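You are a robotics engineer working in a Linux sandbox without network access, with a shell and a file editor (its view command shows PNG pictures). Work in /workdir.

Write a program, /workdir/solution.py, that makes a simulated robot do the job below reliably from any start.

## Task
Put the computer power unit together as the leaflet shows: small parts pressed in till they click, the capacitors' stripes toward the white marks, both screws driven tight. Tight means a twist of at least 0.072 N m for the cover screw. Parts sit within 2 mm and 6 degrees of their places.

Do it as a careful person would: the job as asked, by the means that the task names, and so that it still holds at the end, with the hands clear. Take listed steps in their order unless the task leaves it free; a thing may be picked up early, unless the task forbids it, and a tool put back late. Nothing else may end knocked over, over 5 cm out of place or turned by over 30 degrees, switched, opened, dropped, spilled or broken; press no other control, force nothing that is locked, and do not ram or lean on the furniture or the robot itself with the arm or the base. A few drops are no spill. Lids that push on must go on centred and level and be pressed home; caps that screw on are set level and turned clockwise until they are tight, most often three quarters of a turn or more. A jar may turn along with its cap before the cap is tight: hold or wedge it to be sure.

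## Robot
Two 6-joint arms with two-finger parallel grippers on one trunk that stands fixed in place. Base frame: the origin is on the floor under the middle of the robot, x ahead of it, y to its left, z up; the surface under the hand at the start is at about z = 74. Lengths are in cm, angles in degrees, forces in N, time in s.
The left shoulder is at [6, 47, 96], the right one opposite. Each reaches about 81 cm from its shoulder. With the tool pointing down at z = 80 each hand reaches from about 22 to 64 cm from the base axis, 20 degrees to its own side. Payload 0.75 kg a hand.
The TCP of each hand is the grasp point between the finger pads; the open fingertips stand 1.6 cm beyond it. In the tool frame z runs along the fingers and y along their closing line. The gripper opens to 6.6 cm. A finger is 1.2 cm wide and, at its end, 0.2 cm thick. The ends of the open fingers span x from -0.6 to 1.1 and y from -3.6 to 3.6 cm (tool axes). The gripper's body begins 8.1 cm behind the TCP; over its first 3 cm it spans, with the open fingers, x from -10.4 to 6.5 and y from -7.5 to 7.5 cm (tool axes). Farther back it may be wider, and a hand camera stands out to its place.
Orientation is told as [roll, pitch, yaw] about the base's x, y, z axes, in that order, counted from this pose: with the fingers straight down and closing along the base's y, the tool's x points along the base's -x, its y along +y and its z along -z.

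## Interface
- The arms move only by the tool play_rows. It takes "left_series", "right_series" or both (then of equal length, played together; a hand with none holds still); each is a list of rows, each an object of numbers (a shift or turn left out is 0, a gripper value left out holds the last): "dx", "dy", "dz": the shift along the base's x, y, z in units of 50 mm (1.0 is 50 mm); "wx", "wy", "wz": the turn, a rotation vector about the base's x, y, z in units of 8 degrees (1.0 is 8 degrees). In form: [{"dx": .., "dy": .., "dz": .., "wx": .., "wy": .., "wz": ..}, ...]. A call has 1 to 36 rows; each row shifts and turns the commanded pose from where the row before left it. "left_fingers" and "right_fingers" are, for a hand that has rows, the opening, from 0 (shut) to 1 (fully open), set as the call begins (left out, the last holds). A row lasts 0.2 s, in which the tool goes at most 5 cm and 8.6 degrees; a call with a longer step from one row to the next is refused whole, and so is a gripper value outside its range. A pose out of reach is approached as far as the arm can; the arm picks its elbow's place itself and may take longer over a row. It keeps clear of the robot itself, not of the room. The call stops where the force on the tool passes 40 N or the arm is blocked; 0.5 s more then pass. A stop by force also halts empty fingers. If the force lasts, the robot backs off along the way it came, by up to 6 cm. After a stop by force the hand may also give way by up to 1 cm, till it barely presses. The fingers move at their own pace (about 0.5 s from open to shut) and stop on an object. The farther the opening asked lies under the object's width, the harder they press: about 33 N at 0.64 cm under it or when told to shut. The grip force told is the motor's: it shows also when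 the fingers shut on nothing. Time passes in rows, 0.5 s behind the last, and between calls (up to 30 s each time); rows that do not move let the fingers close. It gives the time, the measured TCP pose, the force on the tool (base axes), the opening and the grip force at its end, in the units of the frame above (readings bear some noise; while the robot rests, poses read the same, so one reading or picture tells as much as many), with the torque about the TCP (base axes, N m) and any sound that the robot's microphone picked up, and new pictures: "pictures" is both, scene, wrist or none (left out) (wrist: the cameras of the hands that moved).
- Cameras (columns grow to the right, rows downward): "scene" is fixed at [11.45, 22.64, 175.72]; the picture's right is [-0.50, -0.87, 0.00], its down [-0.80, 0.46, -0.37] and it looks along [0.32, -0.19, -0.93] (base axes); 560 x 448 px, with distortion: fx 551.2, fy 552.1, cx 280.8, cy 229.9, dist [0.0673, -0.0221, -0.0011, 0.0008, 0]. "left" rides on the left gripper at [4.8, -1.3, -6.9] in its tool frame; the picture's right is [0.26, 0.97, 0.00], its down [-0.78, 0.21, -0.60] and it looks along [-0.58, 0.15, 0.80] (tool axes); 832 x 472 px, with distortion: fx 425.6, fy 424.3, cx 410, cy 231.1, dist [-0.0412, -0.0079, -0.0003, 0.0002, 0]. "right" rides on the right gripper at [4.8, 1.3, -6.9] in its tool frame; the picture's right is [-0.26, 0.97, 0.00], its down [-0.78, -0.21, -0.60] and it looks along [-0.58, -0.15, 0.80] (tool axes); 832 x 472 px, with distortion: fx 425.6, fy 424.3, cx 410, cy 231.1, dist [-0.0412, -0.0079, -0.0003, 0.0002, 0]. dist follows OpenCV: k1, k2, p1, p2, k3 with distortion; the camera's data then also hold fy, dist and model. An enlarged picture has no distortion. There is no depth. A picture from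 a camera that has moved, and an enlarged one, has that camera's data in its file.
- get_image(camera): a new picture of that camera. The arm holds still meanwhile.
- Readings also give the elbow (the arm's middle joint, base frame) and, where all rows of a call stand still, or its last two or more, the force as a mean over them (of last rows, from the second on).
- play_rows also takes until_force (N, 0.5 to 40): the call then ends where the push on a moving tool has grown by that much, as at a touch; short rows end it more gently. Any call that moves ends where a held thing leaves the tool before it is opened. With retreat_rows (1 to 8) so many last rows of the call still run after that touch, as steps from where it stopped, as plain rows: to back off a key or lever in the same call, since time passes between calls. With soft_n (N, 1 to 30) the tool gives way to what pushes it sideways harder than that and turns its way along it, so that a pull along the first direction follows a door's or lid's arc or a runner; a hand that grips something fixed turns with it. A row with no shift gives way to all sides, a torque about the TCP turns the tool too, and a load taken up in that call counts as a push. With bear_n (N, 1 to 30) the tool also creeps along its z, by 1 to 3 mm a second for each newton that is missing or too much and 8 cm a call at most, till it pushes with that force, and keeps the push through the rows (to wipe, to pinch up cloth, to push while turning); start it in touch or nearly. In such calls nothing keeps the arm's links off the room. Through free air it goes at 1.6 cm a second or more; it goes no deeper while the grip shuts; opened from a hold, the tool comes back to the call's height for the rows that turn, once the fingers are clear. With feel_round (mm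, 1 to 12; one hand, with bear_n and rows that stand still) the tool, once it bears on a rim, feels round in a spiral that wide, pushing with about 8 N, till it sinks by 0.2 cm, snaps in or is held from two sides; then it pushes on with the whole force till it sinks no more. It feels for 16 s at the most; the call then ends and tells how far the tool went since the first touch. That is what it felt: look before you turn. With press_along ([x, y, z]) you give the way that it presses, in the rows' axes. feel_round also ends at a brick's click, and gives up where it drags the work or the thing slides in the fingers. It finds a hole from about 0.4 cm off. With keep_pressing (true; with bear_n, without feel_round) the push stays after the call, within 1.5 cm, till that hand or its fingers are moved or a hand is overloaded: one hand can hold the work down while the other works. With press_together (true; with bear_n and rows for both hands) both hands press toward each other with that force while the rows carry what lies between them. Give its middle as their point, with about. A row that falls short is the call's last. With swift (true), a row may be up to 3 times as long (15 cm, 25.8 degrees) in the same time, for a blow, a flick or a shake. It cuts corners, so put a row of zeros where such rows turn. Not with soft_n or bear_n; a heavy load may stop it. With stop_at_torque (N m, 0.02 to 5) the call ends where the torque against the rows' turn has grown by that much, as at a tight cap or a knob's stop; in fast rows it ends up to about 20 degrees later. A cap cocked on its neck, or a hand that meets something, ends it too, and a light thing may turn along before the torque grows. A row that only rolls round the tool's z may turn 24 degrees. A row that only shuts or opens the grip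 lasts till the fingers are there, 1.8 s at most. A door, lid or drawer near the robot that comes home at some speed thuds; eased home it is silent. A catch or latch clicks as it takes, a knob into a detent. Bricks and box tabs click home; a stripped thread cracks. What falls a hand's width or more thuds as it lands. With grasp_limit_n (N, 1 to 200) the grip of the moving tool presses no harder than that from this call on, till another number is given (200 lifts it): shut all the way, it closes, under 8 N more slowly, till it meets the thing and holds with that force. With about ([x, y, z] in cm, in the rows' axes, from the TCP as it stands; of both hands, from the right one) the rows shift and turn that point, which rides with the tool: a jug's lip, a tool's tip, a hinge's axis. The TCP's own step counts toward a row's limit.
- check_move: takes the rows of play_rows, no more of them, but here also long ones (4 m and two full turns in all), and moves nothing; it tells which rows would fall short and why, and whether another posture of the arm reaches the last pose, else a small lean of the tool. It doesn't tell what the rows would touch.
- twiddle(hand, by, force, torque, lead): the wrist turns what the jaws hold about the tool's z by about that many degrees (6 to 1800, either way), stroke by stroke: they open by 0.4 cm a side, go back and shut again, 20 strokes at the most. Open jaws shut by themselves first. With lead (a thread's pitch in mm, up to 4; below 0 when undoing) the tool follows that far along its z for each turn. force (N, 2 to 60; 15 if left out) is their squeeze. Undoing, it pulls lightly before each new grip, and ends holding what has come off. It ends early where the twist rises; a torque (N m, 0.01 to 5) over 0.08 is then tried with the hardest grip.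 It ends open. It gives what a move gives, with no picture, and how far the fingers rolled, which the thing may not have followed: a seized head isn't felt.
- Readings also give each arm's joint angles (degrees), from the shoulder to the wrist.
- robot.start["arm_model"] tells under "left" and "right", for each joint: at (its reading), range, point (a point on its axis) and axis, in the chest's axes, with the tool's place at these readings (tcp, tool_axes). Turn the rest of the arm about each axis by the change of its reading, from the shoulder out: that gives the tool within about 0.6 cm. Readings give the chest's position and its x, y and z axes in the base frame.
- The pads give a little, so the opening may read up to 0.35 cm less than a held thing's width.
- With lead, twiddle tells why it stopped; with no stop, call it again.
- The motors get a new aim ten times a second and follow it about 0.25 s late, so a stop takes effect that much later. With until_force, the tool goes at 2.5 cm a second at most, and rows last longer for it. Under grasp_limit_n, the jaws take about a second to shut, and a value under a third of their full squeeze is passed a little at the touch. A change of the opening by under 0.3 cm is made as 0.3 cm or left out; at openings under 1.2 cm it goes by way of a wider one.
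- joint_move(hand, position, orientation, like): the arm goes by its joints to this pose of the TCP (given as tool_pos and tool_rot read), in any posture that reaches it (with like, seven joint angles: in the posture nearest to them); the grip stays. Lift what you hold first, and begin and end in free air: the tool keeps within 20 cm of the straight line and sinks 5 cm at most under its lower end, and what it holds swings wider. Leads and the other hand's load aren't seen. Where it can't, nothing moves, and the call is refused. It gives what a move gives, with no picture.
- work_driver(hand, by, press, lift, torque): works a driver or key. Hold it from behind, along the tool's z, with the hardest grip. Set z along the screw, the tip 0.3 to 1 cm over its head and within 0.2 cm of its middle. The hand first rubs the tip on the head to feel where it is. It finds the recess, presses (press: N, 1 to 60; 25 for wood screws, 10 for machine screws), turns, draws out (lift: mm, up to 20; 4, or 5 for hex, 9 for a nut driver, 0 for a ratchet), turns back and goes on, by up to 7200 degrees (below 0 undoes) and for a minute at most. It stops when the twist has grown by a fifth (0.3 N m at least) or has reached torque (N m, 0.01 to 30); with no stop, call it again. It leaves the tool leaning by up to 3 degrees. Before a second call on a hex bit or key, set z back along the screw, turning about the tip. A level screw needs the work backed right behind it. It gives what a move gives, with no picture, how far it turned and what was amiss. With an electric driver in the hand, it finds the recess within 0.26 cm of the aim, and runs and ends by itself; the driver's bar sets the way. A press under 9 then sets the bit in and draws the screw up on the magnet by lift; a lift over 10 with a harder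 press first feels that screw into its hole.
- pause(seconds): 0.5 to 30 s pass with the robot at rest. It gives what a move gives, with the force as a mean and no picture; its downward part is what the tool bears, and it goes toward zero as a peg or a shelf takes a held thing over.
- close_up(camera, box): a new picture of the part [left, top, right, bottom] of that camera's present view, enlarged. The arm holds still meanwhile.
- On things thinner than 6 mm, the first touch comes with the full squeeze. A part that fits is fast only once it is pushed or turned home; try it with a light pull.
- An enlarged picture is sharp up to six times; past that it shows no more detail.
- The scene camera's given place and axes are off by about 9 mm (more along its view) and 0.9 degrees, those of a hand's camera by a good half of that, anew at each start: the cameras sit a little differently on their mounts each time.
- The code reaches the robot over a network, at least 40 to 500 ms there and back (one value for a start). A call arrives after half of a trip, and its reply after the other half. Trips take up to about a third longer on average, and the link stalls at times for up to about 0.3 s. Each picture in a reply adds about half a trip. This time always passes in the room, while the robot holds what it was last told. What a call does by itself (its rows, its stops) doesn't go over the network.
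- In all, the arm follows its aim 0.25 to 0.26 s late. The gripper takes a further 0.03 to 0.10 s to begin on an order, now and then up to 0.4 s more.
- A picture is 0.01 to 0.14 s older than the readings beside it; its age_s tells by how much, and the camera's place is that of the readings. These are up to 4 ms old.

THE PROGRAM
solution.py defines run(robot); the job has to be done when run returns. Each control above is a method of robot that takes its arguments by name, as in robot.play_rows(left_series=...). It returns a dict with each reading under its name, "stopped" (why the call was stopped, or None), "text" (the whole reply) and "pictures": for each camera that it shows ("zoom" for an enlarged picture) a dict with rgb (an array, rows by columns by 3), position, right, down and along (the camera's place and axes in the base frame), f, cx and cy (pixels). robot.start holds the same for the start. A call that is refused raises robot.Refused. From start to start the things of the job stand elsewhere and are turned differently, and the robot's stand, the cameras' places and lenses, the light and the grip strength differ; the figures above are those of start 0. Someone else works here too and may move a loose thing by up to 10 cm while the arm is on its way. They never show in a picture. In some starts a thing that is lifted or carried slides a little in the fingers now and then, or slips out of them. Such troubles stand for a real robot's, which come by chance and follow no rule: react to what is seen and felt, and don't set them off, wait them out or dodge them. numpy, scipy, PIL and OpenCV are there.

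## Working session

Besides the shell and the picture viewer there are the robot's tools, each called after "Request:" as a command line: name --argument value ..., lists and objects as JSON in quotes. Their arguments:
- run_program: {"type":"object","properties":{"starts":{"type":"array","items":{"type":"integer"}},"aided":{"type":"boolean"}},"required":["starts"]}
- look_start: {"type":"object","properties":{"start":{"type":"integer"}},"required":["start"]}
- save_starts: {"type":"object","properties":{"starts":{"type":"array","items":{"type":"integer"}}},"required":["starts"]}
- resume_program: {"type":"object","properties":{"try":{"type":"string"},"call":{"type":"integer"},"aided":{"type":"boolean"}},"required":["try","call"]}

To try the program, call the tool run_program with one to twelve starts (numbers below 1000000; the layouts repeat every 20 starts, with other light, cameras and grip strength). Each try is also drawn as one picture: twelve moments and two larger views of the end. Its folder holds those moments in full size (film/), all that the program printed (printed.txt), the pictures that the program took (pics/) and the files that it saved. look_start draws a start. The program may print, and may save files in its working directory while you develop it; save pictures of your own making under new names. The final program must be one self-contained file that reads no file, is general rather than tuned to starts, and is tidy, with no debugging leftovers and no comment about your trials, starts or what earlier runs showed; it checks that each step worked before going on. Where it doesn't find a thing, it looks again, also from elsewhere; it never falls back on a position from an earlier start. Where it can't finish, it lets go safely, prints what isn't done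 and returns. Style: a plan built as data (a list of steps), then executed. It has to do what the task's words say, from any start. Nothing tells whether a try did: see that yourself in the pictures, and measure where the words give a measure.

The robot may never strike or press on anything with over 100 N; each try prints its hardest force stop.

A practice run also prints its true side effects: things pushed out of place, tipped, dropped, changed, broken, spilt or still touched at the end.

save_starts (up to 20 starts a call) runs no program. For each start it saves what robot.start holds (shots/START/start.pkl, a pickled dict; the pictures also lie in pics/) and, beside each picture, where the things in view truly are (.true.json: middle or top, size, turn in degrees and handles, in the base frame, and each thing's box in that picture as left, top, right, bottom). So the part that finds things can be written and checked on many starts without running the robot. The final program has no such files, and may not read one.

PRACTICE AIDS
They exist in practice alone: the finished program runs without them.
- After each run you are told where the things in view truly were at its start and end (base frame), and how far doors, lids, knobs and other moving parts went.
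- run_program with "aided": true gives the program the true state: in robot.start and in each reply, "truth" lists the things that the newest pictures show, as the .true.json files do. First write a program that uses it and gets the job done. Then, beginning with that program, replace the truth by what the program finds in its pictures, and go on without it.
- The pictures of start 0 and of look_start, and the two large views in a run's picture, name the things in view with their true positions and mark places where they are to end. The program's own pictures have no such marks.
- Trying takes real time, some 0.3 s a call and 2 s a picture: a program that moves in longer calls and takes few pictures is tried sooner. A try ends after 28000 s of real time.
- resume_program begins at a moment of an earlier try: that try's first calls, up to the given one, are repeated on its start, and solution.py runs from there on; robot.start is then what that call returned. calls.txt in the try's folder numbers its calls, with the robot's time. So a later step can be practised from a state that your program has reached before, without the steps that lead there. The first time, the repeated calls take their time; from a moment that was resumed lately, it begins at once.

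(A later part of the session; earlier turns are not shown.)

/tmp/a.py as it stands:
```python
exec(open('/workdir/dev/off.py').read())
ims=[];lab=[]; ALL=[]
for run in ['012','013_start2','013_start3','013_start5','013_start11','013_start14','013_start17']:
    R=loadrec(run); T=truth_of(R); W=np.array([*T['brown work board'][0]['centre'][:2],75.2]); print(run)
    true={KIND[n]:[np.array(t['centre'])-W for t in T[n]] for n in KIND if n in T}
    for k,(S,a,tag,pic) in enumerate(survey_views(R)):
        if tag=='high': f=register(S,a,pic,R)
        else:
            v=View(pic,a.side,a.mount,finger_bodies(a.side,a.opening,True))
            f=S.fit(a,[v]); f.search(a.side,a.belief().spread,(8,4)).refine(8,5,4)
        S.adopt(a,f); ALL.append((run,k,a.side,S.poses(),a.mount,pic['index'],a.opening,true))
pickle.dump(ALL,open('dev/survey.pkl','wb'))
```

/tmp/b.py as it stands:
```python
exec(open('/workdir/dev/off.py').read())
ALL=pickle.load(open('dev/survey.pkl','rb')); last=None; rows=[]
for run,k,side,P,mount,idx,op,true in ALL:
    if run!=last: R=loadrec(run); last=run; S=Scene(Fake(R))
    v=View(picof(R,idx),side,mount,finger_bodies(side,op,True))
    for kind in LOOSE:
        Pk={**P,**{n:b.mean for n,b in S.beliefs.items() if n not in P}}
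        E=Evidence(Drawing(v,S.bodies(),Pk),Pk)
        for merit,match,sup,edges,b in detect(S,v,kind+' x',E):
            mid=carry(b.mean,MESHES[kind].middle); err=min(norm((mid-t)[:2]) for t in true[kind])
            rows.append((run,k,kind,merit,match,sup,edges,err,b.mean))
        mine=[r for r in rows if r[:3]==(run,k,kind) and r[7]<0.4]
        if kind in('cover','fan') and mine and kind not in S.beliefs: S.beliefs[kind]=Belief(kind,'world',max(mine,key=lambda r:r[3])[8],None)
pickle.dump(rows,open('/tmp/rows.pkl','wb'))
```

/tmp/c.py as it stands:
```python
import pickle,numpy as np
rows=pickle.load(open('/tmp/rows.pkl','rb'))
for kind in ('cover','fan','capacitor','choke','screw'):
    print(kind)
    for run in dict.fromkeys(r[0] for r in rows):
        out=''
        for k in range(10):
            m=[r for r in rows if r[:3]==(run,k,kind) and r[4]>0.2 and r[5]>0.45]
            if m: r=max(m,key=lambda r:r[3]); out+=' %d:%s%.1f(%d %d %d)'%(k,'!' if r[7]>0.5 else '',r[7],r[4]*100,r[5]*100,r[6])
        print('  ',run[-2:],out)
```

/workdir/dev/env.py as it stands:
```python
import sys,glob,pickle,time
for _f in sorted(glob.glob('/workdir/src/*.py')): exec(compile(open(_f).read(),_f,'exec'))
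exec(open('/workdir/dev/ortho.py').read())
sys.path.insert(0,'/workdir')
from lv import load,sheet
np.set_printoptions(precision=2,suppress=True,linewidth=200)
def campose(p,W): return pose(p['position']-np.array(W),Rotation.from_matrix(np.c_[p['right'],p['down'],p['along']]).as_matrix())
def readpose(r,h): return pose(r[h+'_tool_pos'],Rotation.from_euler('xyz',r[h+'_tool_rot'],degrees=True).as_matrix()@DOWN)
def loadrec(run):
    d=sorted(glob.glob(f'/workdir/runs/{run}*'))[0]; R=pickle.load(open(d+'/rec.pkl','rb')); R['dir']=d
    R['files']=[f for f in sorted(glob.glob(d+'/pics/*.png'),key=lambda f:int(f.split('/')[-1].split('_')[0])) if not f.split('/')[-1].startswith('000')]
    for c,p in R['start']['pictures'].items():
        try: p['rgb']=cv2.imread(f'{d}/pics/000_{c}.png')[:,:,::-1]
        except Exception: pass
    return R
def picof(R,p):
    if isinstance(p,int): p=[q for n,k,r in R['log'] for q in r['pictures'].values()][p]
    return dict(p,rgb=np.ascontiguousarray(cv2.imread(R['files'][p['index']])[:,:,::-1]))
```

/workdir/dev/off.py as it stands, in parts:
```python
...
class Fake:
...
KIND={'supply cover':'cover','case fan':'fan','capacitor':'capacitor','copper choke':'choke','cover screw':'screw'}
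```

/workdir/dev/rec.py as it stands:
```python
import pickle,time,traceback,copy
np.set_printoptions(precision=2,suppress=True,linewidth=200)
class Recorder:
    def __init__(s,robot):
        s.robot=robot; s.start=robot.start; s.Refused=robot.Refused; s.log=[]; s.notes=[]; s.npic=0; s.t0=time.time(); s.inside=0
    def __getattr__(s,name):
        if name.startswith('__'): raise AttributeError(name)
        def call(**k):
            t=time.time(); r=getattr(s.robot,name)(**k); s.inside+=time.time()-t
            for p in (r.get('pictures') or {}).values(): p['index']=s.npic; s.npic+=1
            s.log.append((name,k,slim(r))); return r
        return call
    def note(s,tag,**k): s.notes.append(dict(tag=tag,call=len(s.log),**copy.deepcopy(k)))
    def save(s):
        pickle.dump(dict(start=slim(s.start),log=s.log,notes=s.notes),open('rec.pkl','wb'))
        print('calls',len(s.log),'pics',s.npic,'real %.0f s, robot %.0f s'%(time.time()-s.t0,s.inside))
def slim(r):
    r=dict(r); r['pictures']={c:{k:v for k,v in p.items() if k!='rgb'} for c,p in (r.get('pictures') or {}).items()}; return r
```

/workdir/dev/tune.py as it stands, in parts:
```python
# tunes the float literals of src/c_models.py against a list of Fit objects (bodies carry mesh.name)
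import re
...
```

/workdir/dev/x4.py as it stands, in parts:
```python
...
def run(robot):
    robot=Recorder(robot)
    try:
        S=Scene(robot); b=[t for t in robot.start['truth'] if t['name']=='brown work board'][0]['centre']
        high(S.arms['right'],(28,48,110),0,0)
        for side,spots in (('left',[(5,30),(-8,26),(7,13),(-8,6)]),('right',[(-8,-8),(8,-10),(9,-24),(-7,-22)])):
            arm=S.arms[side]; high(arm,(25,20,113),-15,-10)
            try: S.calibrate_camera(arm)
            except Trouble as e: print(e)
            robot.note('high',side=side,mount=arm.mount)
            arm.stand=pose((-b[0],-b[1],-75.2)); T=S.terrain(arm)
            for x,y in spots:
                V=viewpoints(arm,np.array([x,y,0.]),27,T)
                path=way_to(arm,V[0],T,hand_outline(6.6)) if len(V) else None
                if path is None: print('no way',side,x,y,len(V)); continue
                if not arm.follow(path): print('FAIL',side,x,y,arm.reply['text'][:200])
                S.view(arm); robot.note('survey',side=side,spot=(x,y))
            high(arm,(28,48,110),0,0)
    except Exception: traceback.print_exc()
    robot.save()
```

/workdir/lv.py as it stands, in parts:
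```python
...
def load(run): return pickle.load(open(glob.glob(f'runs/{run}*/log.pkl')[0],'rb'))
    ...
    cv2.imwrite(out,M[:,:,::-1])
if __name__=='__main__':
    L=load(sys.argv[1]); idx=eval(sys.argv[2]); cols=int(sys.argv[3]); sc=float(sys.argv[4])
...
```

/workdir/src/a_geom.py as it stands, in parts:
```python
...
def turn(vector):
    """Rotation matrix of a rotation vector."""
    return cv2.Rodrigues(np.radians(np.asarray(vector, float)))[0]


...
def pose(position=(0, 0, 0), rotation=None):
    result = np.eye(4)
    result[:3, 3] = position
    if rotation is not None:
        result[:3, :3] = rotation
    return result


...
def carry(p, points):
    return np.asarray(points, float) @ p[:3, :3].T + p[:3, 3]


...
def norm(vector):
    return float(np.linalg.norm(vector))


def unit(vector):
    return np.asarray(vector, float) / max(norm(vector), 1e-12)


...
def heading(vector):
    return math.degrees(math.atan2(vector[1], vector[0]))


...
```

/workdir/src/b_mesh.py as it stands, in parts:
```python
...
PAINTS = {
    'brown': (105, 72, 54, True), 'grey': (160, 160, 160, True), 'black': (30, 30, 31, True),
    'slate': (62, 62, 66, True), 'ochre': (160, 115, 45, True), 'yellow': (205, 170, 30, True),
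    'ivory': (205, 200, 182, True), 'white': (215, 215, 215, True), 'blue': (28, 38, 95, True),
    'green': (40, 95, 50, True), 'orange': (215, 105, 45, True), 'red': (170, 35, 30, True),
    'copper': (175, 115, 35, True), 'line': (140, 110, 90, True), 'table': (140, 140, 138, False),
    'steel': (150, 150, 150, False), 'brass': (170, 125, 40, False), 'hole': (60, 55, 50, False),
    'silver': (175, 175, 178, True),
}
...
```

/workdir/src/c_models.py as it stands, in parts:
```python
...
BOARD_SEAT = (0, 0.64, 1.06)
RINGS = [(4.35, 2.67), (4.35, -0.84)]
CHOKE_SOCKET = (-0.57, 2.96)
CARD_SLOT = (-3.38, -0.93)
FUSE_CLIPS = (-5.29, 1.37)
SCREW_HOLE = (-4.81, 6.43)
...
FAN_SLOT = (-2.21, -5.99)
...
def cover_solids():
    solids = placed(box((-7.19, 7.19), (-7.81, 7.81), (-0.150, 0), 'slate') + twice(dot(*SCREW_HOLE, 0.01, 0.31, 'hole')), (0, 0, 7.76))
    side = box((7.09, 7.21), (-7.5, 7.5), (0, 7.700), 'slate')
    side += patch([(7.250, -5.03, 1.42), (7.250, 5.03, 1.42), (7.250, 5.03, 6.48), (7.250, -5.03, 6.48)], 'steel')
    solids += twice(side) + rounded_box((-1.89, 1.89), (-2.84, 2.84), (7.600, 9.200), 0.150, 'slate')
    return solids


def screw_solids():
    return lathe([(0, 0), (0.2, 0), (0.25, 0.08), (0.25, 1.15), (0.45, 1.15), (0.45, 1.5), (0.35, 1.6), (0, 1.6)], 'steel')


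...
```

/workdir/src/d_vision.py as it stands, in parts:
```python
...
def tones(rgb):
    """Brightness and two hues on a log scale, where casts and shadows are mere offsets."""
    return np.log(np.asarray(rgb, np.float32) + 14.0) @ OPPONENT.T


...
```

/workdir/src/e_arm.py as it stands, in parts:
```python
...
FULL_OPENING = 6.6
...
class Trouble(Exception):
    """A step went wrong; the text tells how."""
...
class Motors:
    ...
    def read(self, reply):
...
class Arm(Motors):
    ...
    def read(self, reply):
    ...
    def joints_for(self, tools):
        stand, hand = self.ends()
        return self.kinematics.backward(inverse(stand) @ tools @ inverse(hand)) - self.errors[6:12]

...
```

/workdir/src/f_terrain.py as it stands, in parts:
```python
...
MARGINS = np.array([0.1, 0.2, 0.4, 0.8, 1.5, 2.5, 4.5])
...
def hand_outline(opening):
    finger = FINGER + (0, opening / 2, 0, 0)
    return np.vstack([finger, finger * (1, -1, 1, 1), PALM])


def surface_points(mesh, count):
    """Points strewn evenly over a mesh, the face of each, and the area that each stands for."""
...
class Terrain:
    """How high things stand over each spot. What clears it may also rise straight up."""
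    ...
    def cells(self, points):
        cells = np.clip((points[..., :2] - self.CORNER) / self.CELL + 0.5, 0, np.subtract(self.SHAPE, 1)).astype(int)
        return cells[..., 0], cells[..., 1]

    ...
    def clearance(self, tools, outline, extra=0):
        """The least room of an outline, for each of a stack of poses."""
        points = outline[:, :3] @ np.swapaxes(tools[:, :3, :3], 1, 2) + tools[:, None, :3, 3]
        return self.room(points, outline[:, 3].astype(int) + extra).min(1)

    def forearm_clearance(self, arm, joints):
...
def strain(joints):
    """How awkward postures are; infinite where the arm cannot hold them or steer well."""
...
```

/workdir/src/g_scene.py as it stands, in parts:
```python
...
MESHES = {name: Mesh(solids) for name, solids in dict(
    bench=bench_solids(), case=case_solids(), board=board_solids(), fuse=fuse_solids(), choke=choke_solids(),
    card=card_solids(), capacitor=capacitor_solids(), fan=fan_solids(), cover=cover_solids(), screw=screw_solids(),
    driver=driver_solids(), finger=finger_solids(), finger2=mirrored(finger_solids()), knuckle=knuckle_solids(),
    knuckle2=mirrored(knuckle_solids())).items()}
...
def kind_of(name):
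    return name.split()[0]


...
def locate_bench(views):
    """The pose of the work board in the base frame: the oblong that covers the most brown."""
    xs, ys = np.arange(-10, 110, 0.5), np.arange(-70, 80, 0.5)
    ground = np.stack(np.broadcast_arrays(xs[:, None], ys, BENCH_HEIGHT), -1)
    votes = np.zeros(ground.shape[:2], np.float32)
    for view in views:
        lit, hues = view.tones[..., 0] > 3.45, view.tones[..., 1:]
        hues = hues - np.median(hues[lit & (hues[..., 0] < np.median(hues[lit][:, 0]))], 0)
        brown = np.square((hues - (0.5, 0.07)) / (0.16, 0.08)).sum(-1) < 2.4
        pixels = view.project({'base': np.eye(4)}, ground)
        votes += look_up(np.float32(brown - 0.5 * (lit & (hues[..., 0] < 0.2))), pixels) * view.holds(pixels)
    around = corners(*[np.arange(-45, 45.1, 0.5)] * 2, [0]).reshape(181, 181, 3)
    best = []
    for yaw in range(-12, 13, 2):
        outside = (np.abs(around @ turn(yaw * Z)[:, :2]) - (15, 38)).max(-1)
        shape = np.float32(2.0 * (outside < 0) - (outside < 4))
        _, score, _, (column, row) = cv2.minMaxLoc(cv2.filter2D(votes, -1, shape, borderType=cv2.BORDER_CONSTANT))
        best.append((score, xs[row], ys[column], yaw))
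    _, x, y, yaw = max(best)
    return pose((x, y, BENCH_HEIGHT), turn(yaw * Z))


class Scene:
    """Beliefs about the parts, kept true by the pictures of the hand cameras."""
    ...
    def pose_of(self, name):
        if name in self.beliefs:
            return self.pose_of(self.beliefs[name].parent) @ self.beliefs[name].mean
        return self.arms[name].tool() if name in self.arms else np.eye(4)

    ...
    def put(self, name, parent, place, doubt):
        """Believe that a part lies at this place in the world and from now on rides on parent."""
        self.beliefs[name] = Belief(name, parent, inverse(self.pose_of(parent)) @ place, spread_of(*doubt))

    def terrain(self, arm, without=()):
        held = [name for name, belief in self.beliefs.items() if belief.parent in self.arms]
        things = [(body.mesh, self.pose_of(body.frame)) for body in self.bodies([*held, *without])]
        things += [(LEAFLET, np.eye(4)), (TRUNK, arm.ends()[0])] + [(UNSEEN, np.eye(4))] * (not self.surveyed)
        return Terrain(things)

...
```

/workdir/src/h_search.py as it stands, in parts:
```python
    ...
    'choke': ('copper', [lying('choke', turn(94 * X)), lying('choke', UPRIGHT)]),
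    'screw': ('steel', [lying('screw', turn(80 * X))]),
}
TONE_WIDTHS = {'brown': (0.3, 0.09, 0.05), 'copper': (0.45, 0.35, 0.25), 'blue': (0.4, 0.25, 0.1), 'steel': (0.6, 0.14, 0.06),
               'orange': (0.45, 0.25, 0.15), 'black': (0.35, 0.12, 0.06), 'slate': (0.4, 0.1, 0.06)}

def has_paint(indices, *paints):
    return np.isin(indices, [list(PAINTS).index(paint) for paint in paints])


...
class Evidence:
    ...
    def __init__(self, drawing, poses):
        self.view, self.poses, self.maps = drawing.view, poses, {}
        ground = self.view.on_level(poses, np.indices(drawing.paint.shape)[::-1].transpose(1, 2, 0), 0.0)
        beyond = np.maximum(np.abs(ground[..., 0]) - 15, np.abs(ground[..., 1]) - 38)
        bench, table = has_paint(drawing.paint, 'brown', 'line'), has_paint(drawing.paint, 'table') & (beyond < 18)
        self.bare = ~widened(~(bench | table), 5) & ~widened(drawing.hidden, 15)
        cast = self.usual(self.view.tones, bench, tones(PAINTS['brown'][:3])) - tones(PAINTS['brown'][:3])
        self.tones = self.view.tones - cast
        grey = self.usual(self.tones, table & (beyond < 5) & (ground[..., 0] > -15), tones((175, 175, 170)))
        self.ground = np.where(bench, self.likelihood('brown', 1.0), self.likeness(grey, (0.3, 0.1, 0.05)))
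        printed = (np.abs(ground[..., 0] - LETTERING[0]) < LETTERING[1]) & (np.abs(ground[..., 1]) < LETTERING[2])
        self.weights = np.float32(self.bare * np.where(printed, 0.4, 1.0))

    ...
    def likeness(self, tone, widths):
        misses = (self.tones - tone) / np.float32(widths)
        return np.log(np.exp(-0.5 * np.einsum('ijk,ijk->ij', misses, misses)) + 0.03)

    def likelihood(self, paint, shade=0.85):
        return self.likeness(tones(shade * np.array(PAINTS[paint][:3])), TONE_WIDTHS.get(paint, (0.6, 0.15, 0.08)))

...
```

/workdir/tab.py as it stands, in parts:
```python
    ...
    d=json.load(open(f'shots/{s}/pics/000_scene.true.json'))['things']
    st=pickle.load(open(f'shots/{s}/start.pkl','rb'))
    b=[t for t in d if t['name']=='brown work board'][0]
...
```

```bash
cd /workdir; python3 - <<'E'
s=open('src/b_mesh.py').read()
s=s.replace("'brown': (105, 72, 54, True)","'brown': (100, 79, 66, True)").replace("'blue': (28, 38, 95, True)","'blue': (34, 46, 88, True)").replace("'copper': (175, 115, 35, True)","'copper': (145, 114, 42, True)").replace("'line': (140, 110, 90, True)","'line': (135, 115, 98, True)")
s=s.replace("'silver': (175, 175, 178, True),","'silver': (150, 145, 140, False), 'zinc': (112, 108, 104, False), 'label': (125, 122, 115, False),")
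open('src/b_mesh.py','w').write(s)
s=open('src/c_models.py').read()
s=s.replace("(7.250, -5.03, 6.48)], 'steel')","(7.250, -5.03, 6.48)], 'label')").replace("(0.35, 1.6), (0, 1.6)], 'steel')","(0.35, 1.6), (0, 1.6)], 'zinc')")
open('src/c_models.py','w').write(s)
s=open('src/h_search.py').read()
i=s.index("TONE_WIDTHS = "); j=s.index("def has_paint")
s=s[:i]+'''TONE_WIDTHS = {'brown': (0.4, 0.1, 0.04), 'copper': (0.45, 0.35, 0.16), 'blue': (0.45, 0.25, 0.09),
               'orange': (0.6, 0.3, 0.12), 'black': (0.5, 0.11, 0.04), 'slate': (0.55, 0.11, 0.04)}


'''+s[j:]
s=s.replace("""    def likelihood(self, paint, shade=0.85):
        return self.likeness(tones(shade * np.array(PAINTS[paint][:3])), TONE_WIDTHS.get(paint, (0.6, 0.15, 0.08)))""","""    def likelihood(self, paint):
        return self.likeness(tones(PAINTS[paint][:3]), TONE_WIDTHS.get(paint, (0.7, 0.13, 0.05)))""").replace("self.likelihood('brown', 1.0)","self.likelihood('brown')").replace("'screw': ('steel'","'screw': ('zinc'")
s=s.replace("self.likeness(grey, (0.3, 0.1, 0.05))","self.likeness(grey, (0.25, 0.1, 0.04))")
open('src/h_search.py','w').write(s)
s=open('src/g_scene.py').read()
s=s.replace("(hues - (0.5, 0.07)) / (0.16, 0.08)","(hues - (0.42, 0.04)) / (0.13, 0.05)")
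open('src/g_scene.py','w').write(s)
E
export OMP_NUM_THREADS=1 OPENBLAS_NUM_THREADS=1; python3 /tmp/a.py > /dev/null; time python3 /tmp/b.py;  python3 /tmp/c.py | sed -n '1,16p;33,40p'
```

```text
cover
   12  5:0.1(87 83 255)
   t2  5:0.1(85 75 234)
   t3  5:0.1(89 84 166)
   t5  0:!63.4(53 67 60) 5:0.1(69 84 246)
   11  5:0.1(89 78 220)
   14  2:!57.4(39 52 214) 4:!42.5(81 61 223) 5:0.1(87 82 204) 9:!27.7(83 49 182)
   17  5:0.0(83 83 211)
fan
   12  0:0.0(90 82 37)
   t2  0:0.1(92 89 55) 7:!67.5(82 48 35)
   t3  0:0.2(86 91 56) 5:!52.2(55 45 38)
   t5  0:0.1(89 90 30)
   11  0:0.0(91 89 22) 5:!53.9(46 70 31)
   14  0:0.0(85 71 49) 2:!22.6(48 48 65) 4:!26.8(97 50 73) 6:!35.0(99 50 43) 8:!69.2(98 61 24) 9:!74.6(64 45 60)
   17  0:0.1(89 89 39) 5:!48.3(74 49 26) 8:!65.7(33 82 14)
screw
   12  0:!46.1(48 59 8) 1:!43.0(84 79 37) 2:!43.3(80 73 23) 5:!23.7(60 59 12) 6:0.1(85 83 36) 7:0.1(81 56 20) 9:0.2(65 74 25)
   t2  0:!43.3(99 55 16) 1:!36.7(83 45 18) 2:!22.3(86 66 14) 3:0.1(65 78 33) 5:!4.9(71 74 10) 7:0.1(63 69 12)
   t3  0:!58.3(30 58 8) 1:!59.4(70 74 26) 2:!59.4(89 74 26) 3:!48.2(31 68 23) 4:!5.1(84 57 16) 5:!14.1(65 60 17) 6:0.2(54 62 16) 7:0.1(70 62 8) 9:0.0(68 78 15)
   t5  0:0.1(84 80 9) 1:!30.1(84 51 16) 2:!4.0(84 63 17) 4:!3.4(88 74 23) 5:!25.9(85 59 15) 6:!3.0(81 74 26) 7:0.1(70 77 42) 8:0.1(71 73 14)
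   11  0:!19.5(100 49 10) 1:!30.9(88 51 14) 3:!29.7(44 45 11) 5:!7.9(87 48 18) 8:!15.4(26 64 28)
   14  0:!20.6(97 54 8) 1:!41.7(84 47 11) 3:!31.6(84 61 25) 5:0.2(89 63 0)
   17  0:!52.3(81 60 10) 1:!52.3(92 70 20) 2:!51.8(83 61 18) 3:!55.1(37 65 19) 5:0.2(74 79 9) 6:0.2(73 65 16) 7:0.1(70 77 43) 8:0.2(69 75 21) 9:0.1(76 79 27)
real	2m31.240s
user	2m25.088s
sys	0m5.309s
```

```bash
cd /workdir
cat > src/i_grasp.py <<'E'
# ---------------------------------------------------------------- choosing grasps

# The fingers close on point along one of the axes. Their tips go one of the depths past
# it, and they lean about the closing line by up to lean from the part's own upright.
Grip = namedtuple('Grip', 'point axes width depths lean')
Grasp = namedtuple('Grasp', 'tool point axis width cost')
Move = namedtuple('Move', 'arm grasp target final')

ALL_ROUND = [turn(angle * Z) @ X for angle in range(0, 180, 15)]
GRIPS = {
    'board': [Grip((-0.09, -0.64, 2.9), [X], 2.92, (0.7,), 45)],
    'fuse': [Grip((0, 0, 0), [turn(angle * Y) @ X for angle in (0, -10, 10, -20, 20)], 0.62, (0.45,), 30)],
    'choke': [Grip((0, 0, 1.95), [X], 2.7, (0.5, 0.25, 0.1), 135), Grip((0, 0, 2.4), [Y], 1.1, (0.7,), 30)],
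    'card': [Grip((0, 0, 3.7), [X], 0.52, (0.7,), 45)],
    'capacitor': [Grip((0, 0, 2.9), ALL_ROUND, 2.1, (0.9, 0.55, 0.3), 135)],
    'fan': [Grip((0, 0, 7.5), [Y], 2.52, (0.5, 0.25), 45)],
    'cover': [Grip((0, 0, 8.6), [X], 3.78, (0.65, 0.45), 30), Grip((0, 0, 8.6), [Y], 5.68, (0.65, 0.45), 30)],
    'screw': [Grip((0, 0, 1.36), [X], 0.9, (0.3, 0.15, 0.0), 135)],
}
PAD_MIDDLE, FINGER_END, LEAST_PLAY = 0.3, 1.6, 0.35
STEEPEST_LEAN, RESTAGING = 62, 2.5


def is_upright(place):
    return place[2, 2] > 0.9


def grasps_of(kind, upright):
    """Poses of the tool in a part's own axes."""
    grasps = []
    for grip in GRIPS[kind]:
        most = min(grip.lean, 45) if upright else grip.lean
        for axis in grip.axes if upright or kind == 'fuse' else grip.axes[:1]:
            for lean in np.arange(-most, most + 1, 7.5):
                along = turn(lean * axis) @ unit(axis * axis[2] - Z)
                for side in (axis, -axis):
                    rotation = np.c_[np.cross(side, along), side, along]
                    for rank, depth in enumerate(grip.depths[:1] if upright and len(grip.axes) > 5 else grip.depths):
                        tool = pose(grip.point - rotation @ (PAD_MIDDLE, 0, FINGER_END - depth), rotation)
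                        grasps.append(Grasp(tool, np.array(grip.point), side, grip.width, 0.25 * rank + 0.3 * (grip.width > 5)))
    return grasps


def grasp_costs(arm, terrain, places, grasps, lift, banned):
    """How awkward each grasp is for a part at each of these places; infinite where it cannot be."""
    tools = places[:, None] @ np.array([grasp.tool for grasp in grasps])
    leans = np.degrees(np.arccos(np.clip(-tools[..., 2, 2], -1, 1)))
    cost = np.where(leans < STEEPEST_LEAN, (leans / 45)**4 + (leans / 60)**2 + (tools[..., 2, 1] / 0.4)**2, np.inf)
    for side, tool in banned:
        near = (np.abs(tools[..., :3, :3] - tool[:3, :3]).max((-1, -2)) < 0.1) & (np.abs(tools - tool)[..., 3].max(-1) < 1.5)
        cost[near & (side == arm.side)] += 6
    widths = np.array([grasp.width for grasp in grasps]) + np.zeros(cost.shape)
    for width in np.unique(widths):
        rows, columns = np.nonzero(np.isfinite(cost) & (widths == width))
        for first in range(0, len(rows), 2000):
            mine = rows[first:first + 2000], columns[first:first + 2000]
            cost[mine] += stance_costs(arm, terrain, tools[mine], min(width + 2 * LEAST_PLAY, FULL_OPENING), lift)
    return cost


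def stance_costs(arm, terrain, tools, opening, lift):
    joints = arm.joints_for(tools)
    cost = 0.5 * (strain(joints) + strain(arm.joints_for(tools + lift * np.outer(np.r_[Z, 0], (0, 0, 0, 1)))))
    outline = hand_outline(opening)
    fine = np.flatnonzero(np.isfinite(cost))
    cost[fine[terrain.forearm_clearance(arm, joints[fine]) < 0]] = np.inf
    for extra, penalty in ((0, np.inf), (1, 1.0), (2, 0.3)):
        fine = np.flatnonzero(np.isfinite(cost))
        raised = outline + np.outer(outline[:, 3] == 0, (0, 0, -0.8 * (MARGINS[extra] - MARGINS[0]), 0))
        cost[fine[terrain.clearance(tools[fine], raised, extra) < 0]] += penalty
    return cost


def staging_places(kind, terrain, rests):
    """Poses in which a part can be set down on free stretches of the bench."""
    free = cv2.distanceTransform(np.uint8(np.abs(terrain.heights) < 0.05), cv2.DIST_L2, 3) * terrain.CELL
    free, places = np.minimum(cv2.blur(free, (5, 5)), 4.5), []
    points = surface_points(MESHES[kind], 60)[0]
    while True:
        _, room, _, (column, row) = cv2.minMaxLoc(free)
        if room < 1.8:
            return np.array(places).reshape(-1, 4, 4)
        cv2.circle(free, (column, row), 50, 0, -1)
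        spot = (*(terrain.CORNER + terrain.CELL * np.array([row, column])), 0)
        for place in [pose(spot, turn(yaw * Z)) @ rest for rest in rests for yaw in range(0, 360, 15)]:
            if terrain.grown[(2, *terrain.cells(carry(place, points)))].max() < 0.8 * MARGINS[2] + 0.05:
                places.append(place)


def plan_move(scene, name, goals, lift, banned, straight_from=lambda place: True):
    """The first move on the cheapest way of a part to one of its goals, set down in between where need be."""
    kind, here = kind_of(name), scene.pose_of(name)
    grasps, arms = grasps_of(kind, is_upright(here) and kind != 'screw'), list(scene.arms.values())

    def costs(places, height, **changes):
        return np.hstack([grasp_costs(arm, scene.terrain(arm, **changes), places, grasps, height, banned) for arm in arms])

    start = costs(here[None], 3.0)[0] + np.tile([grasp.cost for grasp in grasps], len(arms))
    ends = costs(goals, lift, without=[name], added=[(MESHES[kind], goals[0])])
    total = start + ends.min(0) + (0 if straight_from(here) else np.inf)
    best = int(np.argmin(total))
    move, least = Move(arms[best // len(grasps)], grasps[best % len(grasps)], goals[np.argmin(ends[:, best])], True), total[best]
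    if kind in LOOSE and least > start.min() + ends.min() + RESTAGING:
        places = staging_places(kind, scene.terrain(arms[0], without=[name]), LOOSE[kind][1])
        stops = costs(places, 3.0, without=[name]) + 0.01 * np.linalg.norm(places[:, :3, 3] - here[:3, 3], axis=1)[:, None]
        again = stops + np.tile([grasp.cost for grasp in grasps], len(arms)) + RESTAGING
        onward = direct = np.where([straight_from(place) for place in places], (again + ends.min(0)).min(1), np.inf)
        for _ in range(2):
            onward = np.minimum(direct, (again + (stops + onward[:, None]).min(0, initial=np.inf)).min(1))
        ways = start + stops + onward[:, None]
        if ways.min(initial=np.inf) < least:
            stop, best = np.unravel_index(np.argmin(ways), ways.shape)
            move, least = Move(arms[best // len(grasps)], grasps[best % len(grasps)], places[stop], False), ways.min()
    if not np.isfinite(least):
        raise Trouble(f'no grasp takes the {name} to its place')
    return move, least
E
python3 - <<'E'
s=open('/workdir/src/g_scene.py').read()
s=s.replace("def terrain(self, arm, without=()):","def terrain(self, arm, without=(), added=()):").replace("        return Terrain(things)","        return Terrain([*things, *added])")
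open('/workdir/src/g_scene.py','w').write(s)
E
cat > dev/plansim.py <<'E'
exec(open('/workdir/dev/off.py').read())
import json
def scene_for(s):
    st=pickle.load(open(f'shots/{s}/start.pkl','rb')); S=Scene(Fake({'start':st})); S.surveyed=True; T={}
    for c in ('scene','left','right'):
        for t in json.load(open(f'shots/{s}/pics/000_{c}.true.json'))['things']:
            if not any(u['centre']==t['centre'] for u in T.get(t['name'],[])): T.setdefault(t['name'],[]).append(t)
    W=np.array([*T['brown work board'][0]['centre'][:2],75.2])
    for a in S.arms.values(): a.stand=pose(-W)
    S.put('driver','world',pose((-9,-31,0),turn(3*turn(65*Z)@Y)),[.1]*6)
    for n,k in KIND.items():
        for j,t in enumerate(T.get(n,[])):
            yaw=t['yaw']+90 if k in('fan','cover') else t['yaw']+np.random.choice([90,-90])
            S.put(k if k in('fan','cover','choke') else f'{k} {j+1}','world',pose((*(np.array(t['centre'])-W)[:2],0),turn(yaw*Z))@LOOSE[k][1][0],[.1]*6)
    return S,W
def show(T): 
    z=T[:3,2]; return 'lean %.0f cam %.0f'%(math.degrees(math.acos(-z[2])),heading(T[:3,0]))
if __name__=='__main__':
  np.random.seed(0)
  for s in eval(sys.argv[1]):
    S,W=scene_for(s); print('==',s,W[:2]); out=''
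    for name,parent,seat,syms,lift,rel in [('board','case',BOARD_SEAT,[0],8.9,0),('fuse','board',(*FUSE_CLIPS,1.1),[0,180],3,0),('choke','board',(*CHOKE_SOCKET,.1),[0,180],3,0),('card','board',(*CARD_SLOT,.1),[0],3,0),
       ('capacitor 1','board',(*RINGS[0],0),None,3,0),('capacitor 2','board',(*RINGS[1],0),None,3,0),('fan','case',(*FAN_SLOT,.2),[0],7,1.4),('cover','case',(0,0,.7),[0,180],8.5,0),
       ('screw 1','case',(*SCREW_HOLE,8.2),range(0,360,15),2,0),('screw 2','case',(-SCREW_HOLE[0],-SCREW_HOLE[1],8.2),range(0,360,15),2,0)]:
        if name not in S.beliefs: out+=f' | {name} ?'; continue
        out+=f' | {name[:3]+name[-1]}'
        for it in range(4):
            here=S.pose_of(name); sy=syms or ([0] if is_upright(here) else range(0,360,15))
            goals=np.array([S.pose_of(parent)@pose(np.add(seat,(0,0,rel)),turn(a*Z)) for a in sy]); t=time.time()
            try: m,c=plan_move(S,name,goals,lift,[],is_upright if syms is None else lambda p:True)
            except Trouble as e: out+=' FAIL'; break
            l=lambda P: math.degrees(math.acos(min(1,-(P@m.grasp.tool)[2,2])))
            out+=' %s%.0f>%.0f'%(m.arm.side[0].upper(),l(here),l(m.target))+('(%.1f)'%c if it==0 else '')+(' %.0fs'%(time.time()-t) if time.time()-t>6 else '')
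            if m.final: break
            S.put(name,'world',m.target@(pose(rotation=turn(np.random.rand()*360*Z)) if syms is None and is_upright(m.target) else np.eye(4)),[.1]*6)
        S.put(name,parent,S.pose_of(parent)@pose(seat),[.1]*6)
    print(out,flush=True)
E
export OMP_NUM_THREADS=1 OPENBLAS_NUM_THREADS=1; time python3 dev/plansim.py "[0,1,5]"
```

```text
== 0 [42.5  5.5]
 | boad L0>0(0.6) | fuse L0>0(0.6) | choe L11>11(10.9) L42>52 L8>8 | card L8>8(0.6) | cap1 R23>23(13.1) L45>45 L0>0 | cap2 L45>45(7.2) L8>8 | fann L15>15(0.8) | covr R30>30(1.8) | scr1 R43>38(4.5) | scr2 FAIL
== 1 [32.5 10.5]
 | boad L0>0(0.6) | fuse L10>10(1.1) | choe L34>60(12.8) L0>0 L8>8 | card L0>0(0.6) | cap1 L0>0(12.2) L45>45 L0>0 | cap2 L45>45(7.0) L8>8 | fann L0>0(0.6) | covr R23>23(1.3) | scr1 L5>5(8.5) L42>38 | scr2 FAIL
== 5 [47.5  0.5]
 | boad L15>15(1.6) | fuse L0>0(0.8) | choe FAIL | card L15>15(0.8) | cap1 L45>45(10.0) R30>30 | cap2 R0>0(12.6) R45>45 R0>0 10s R0>0 10s | fann L0>0(3.8) R8>8 | covr R23>23(1.8) | scr1 L3>3(7.7) L42>38 | scr2 R18>18(6.7) R42>38
real	1m50.090s
user	1m46.945s
sys	0m1.958s
```

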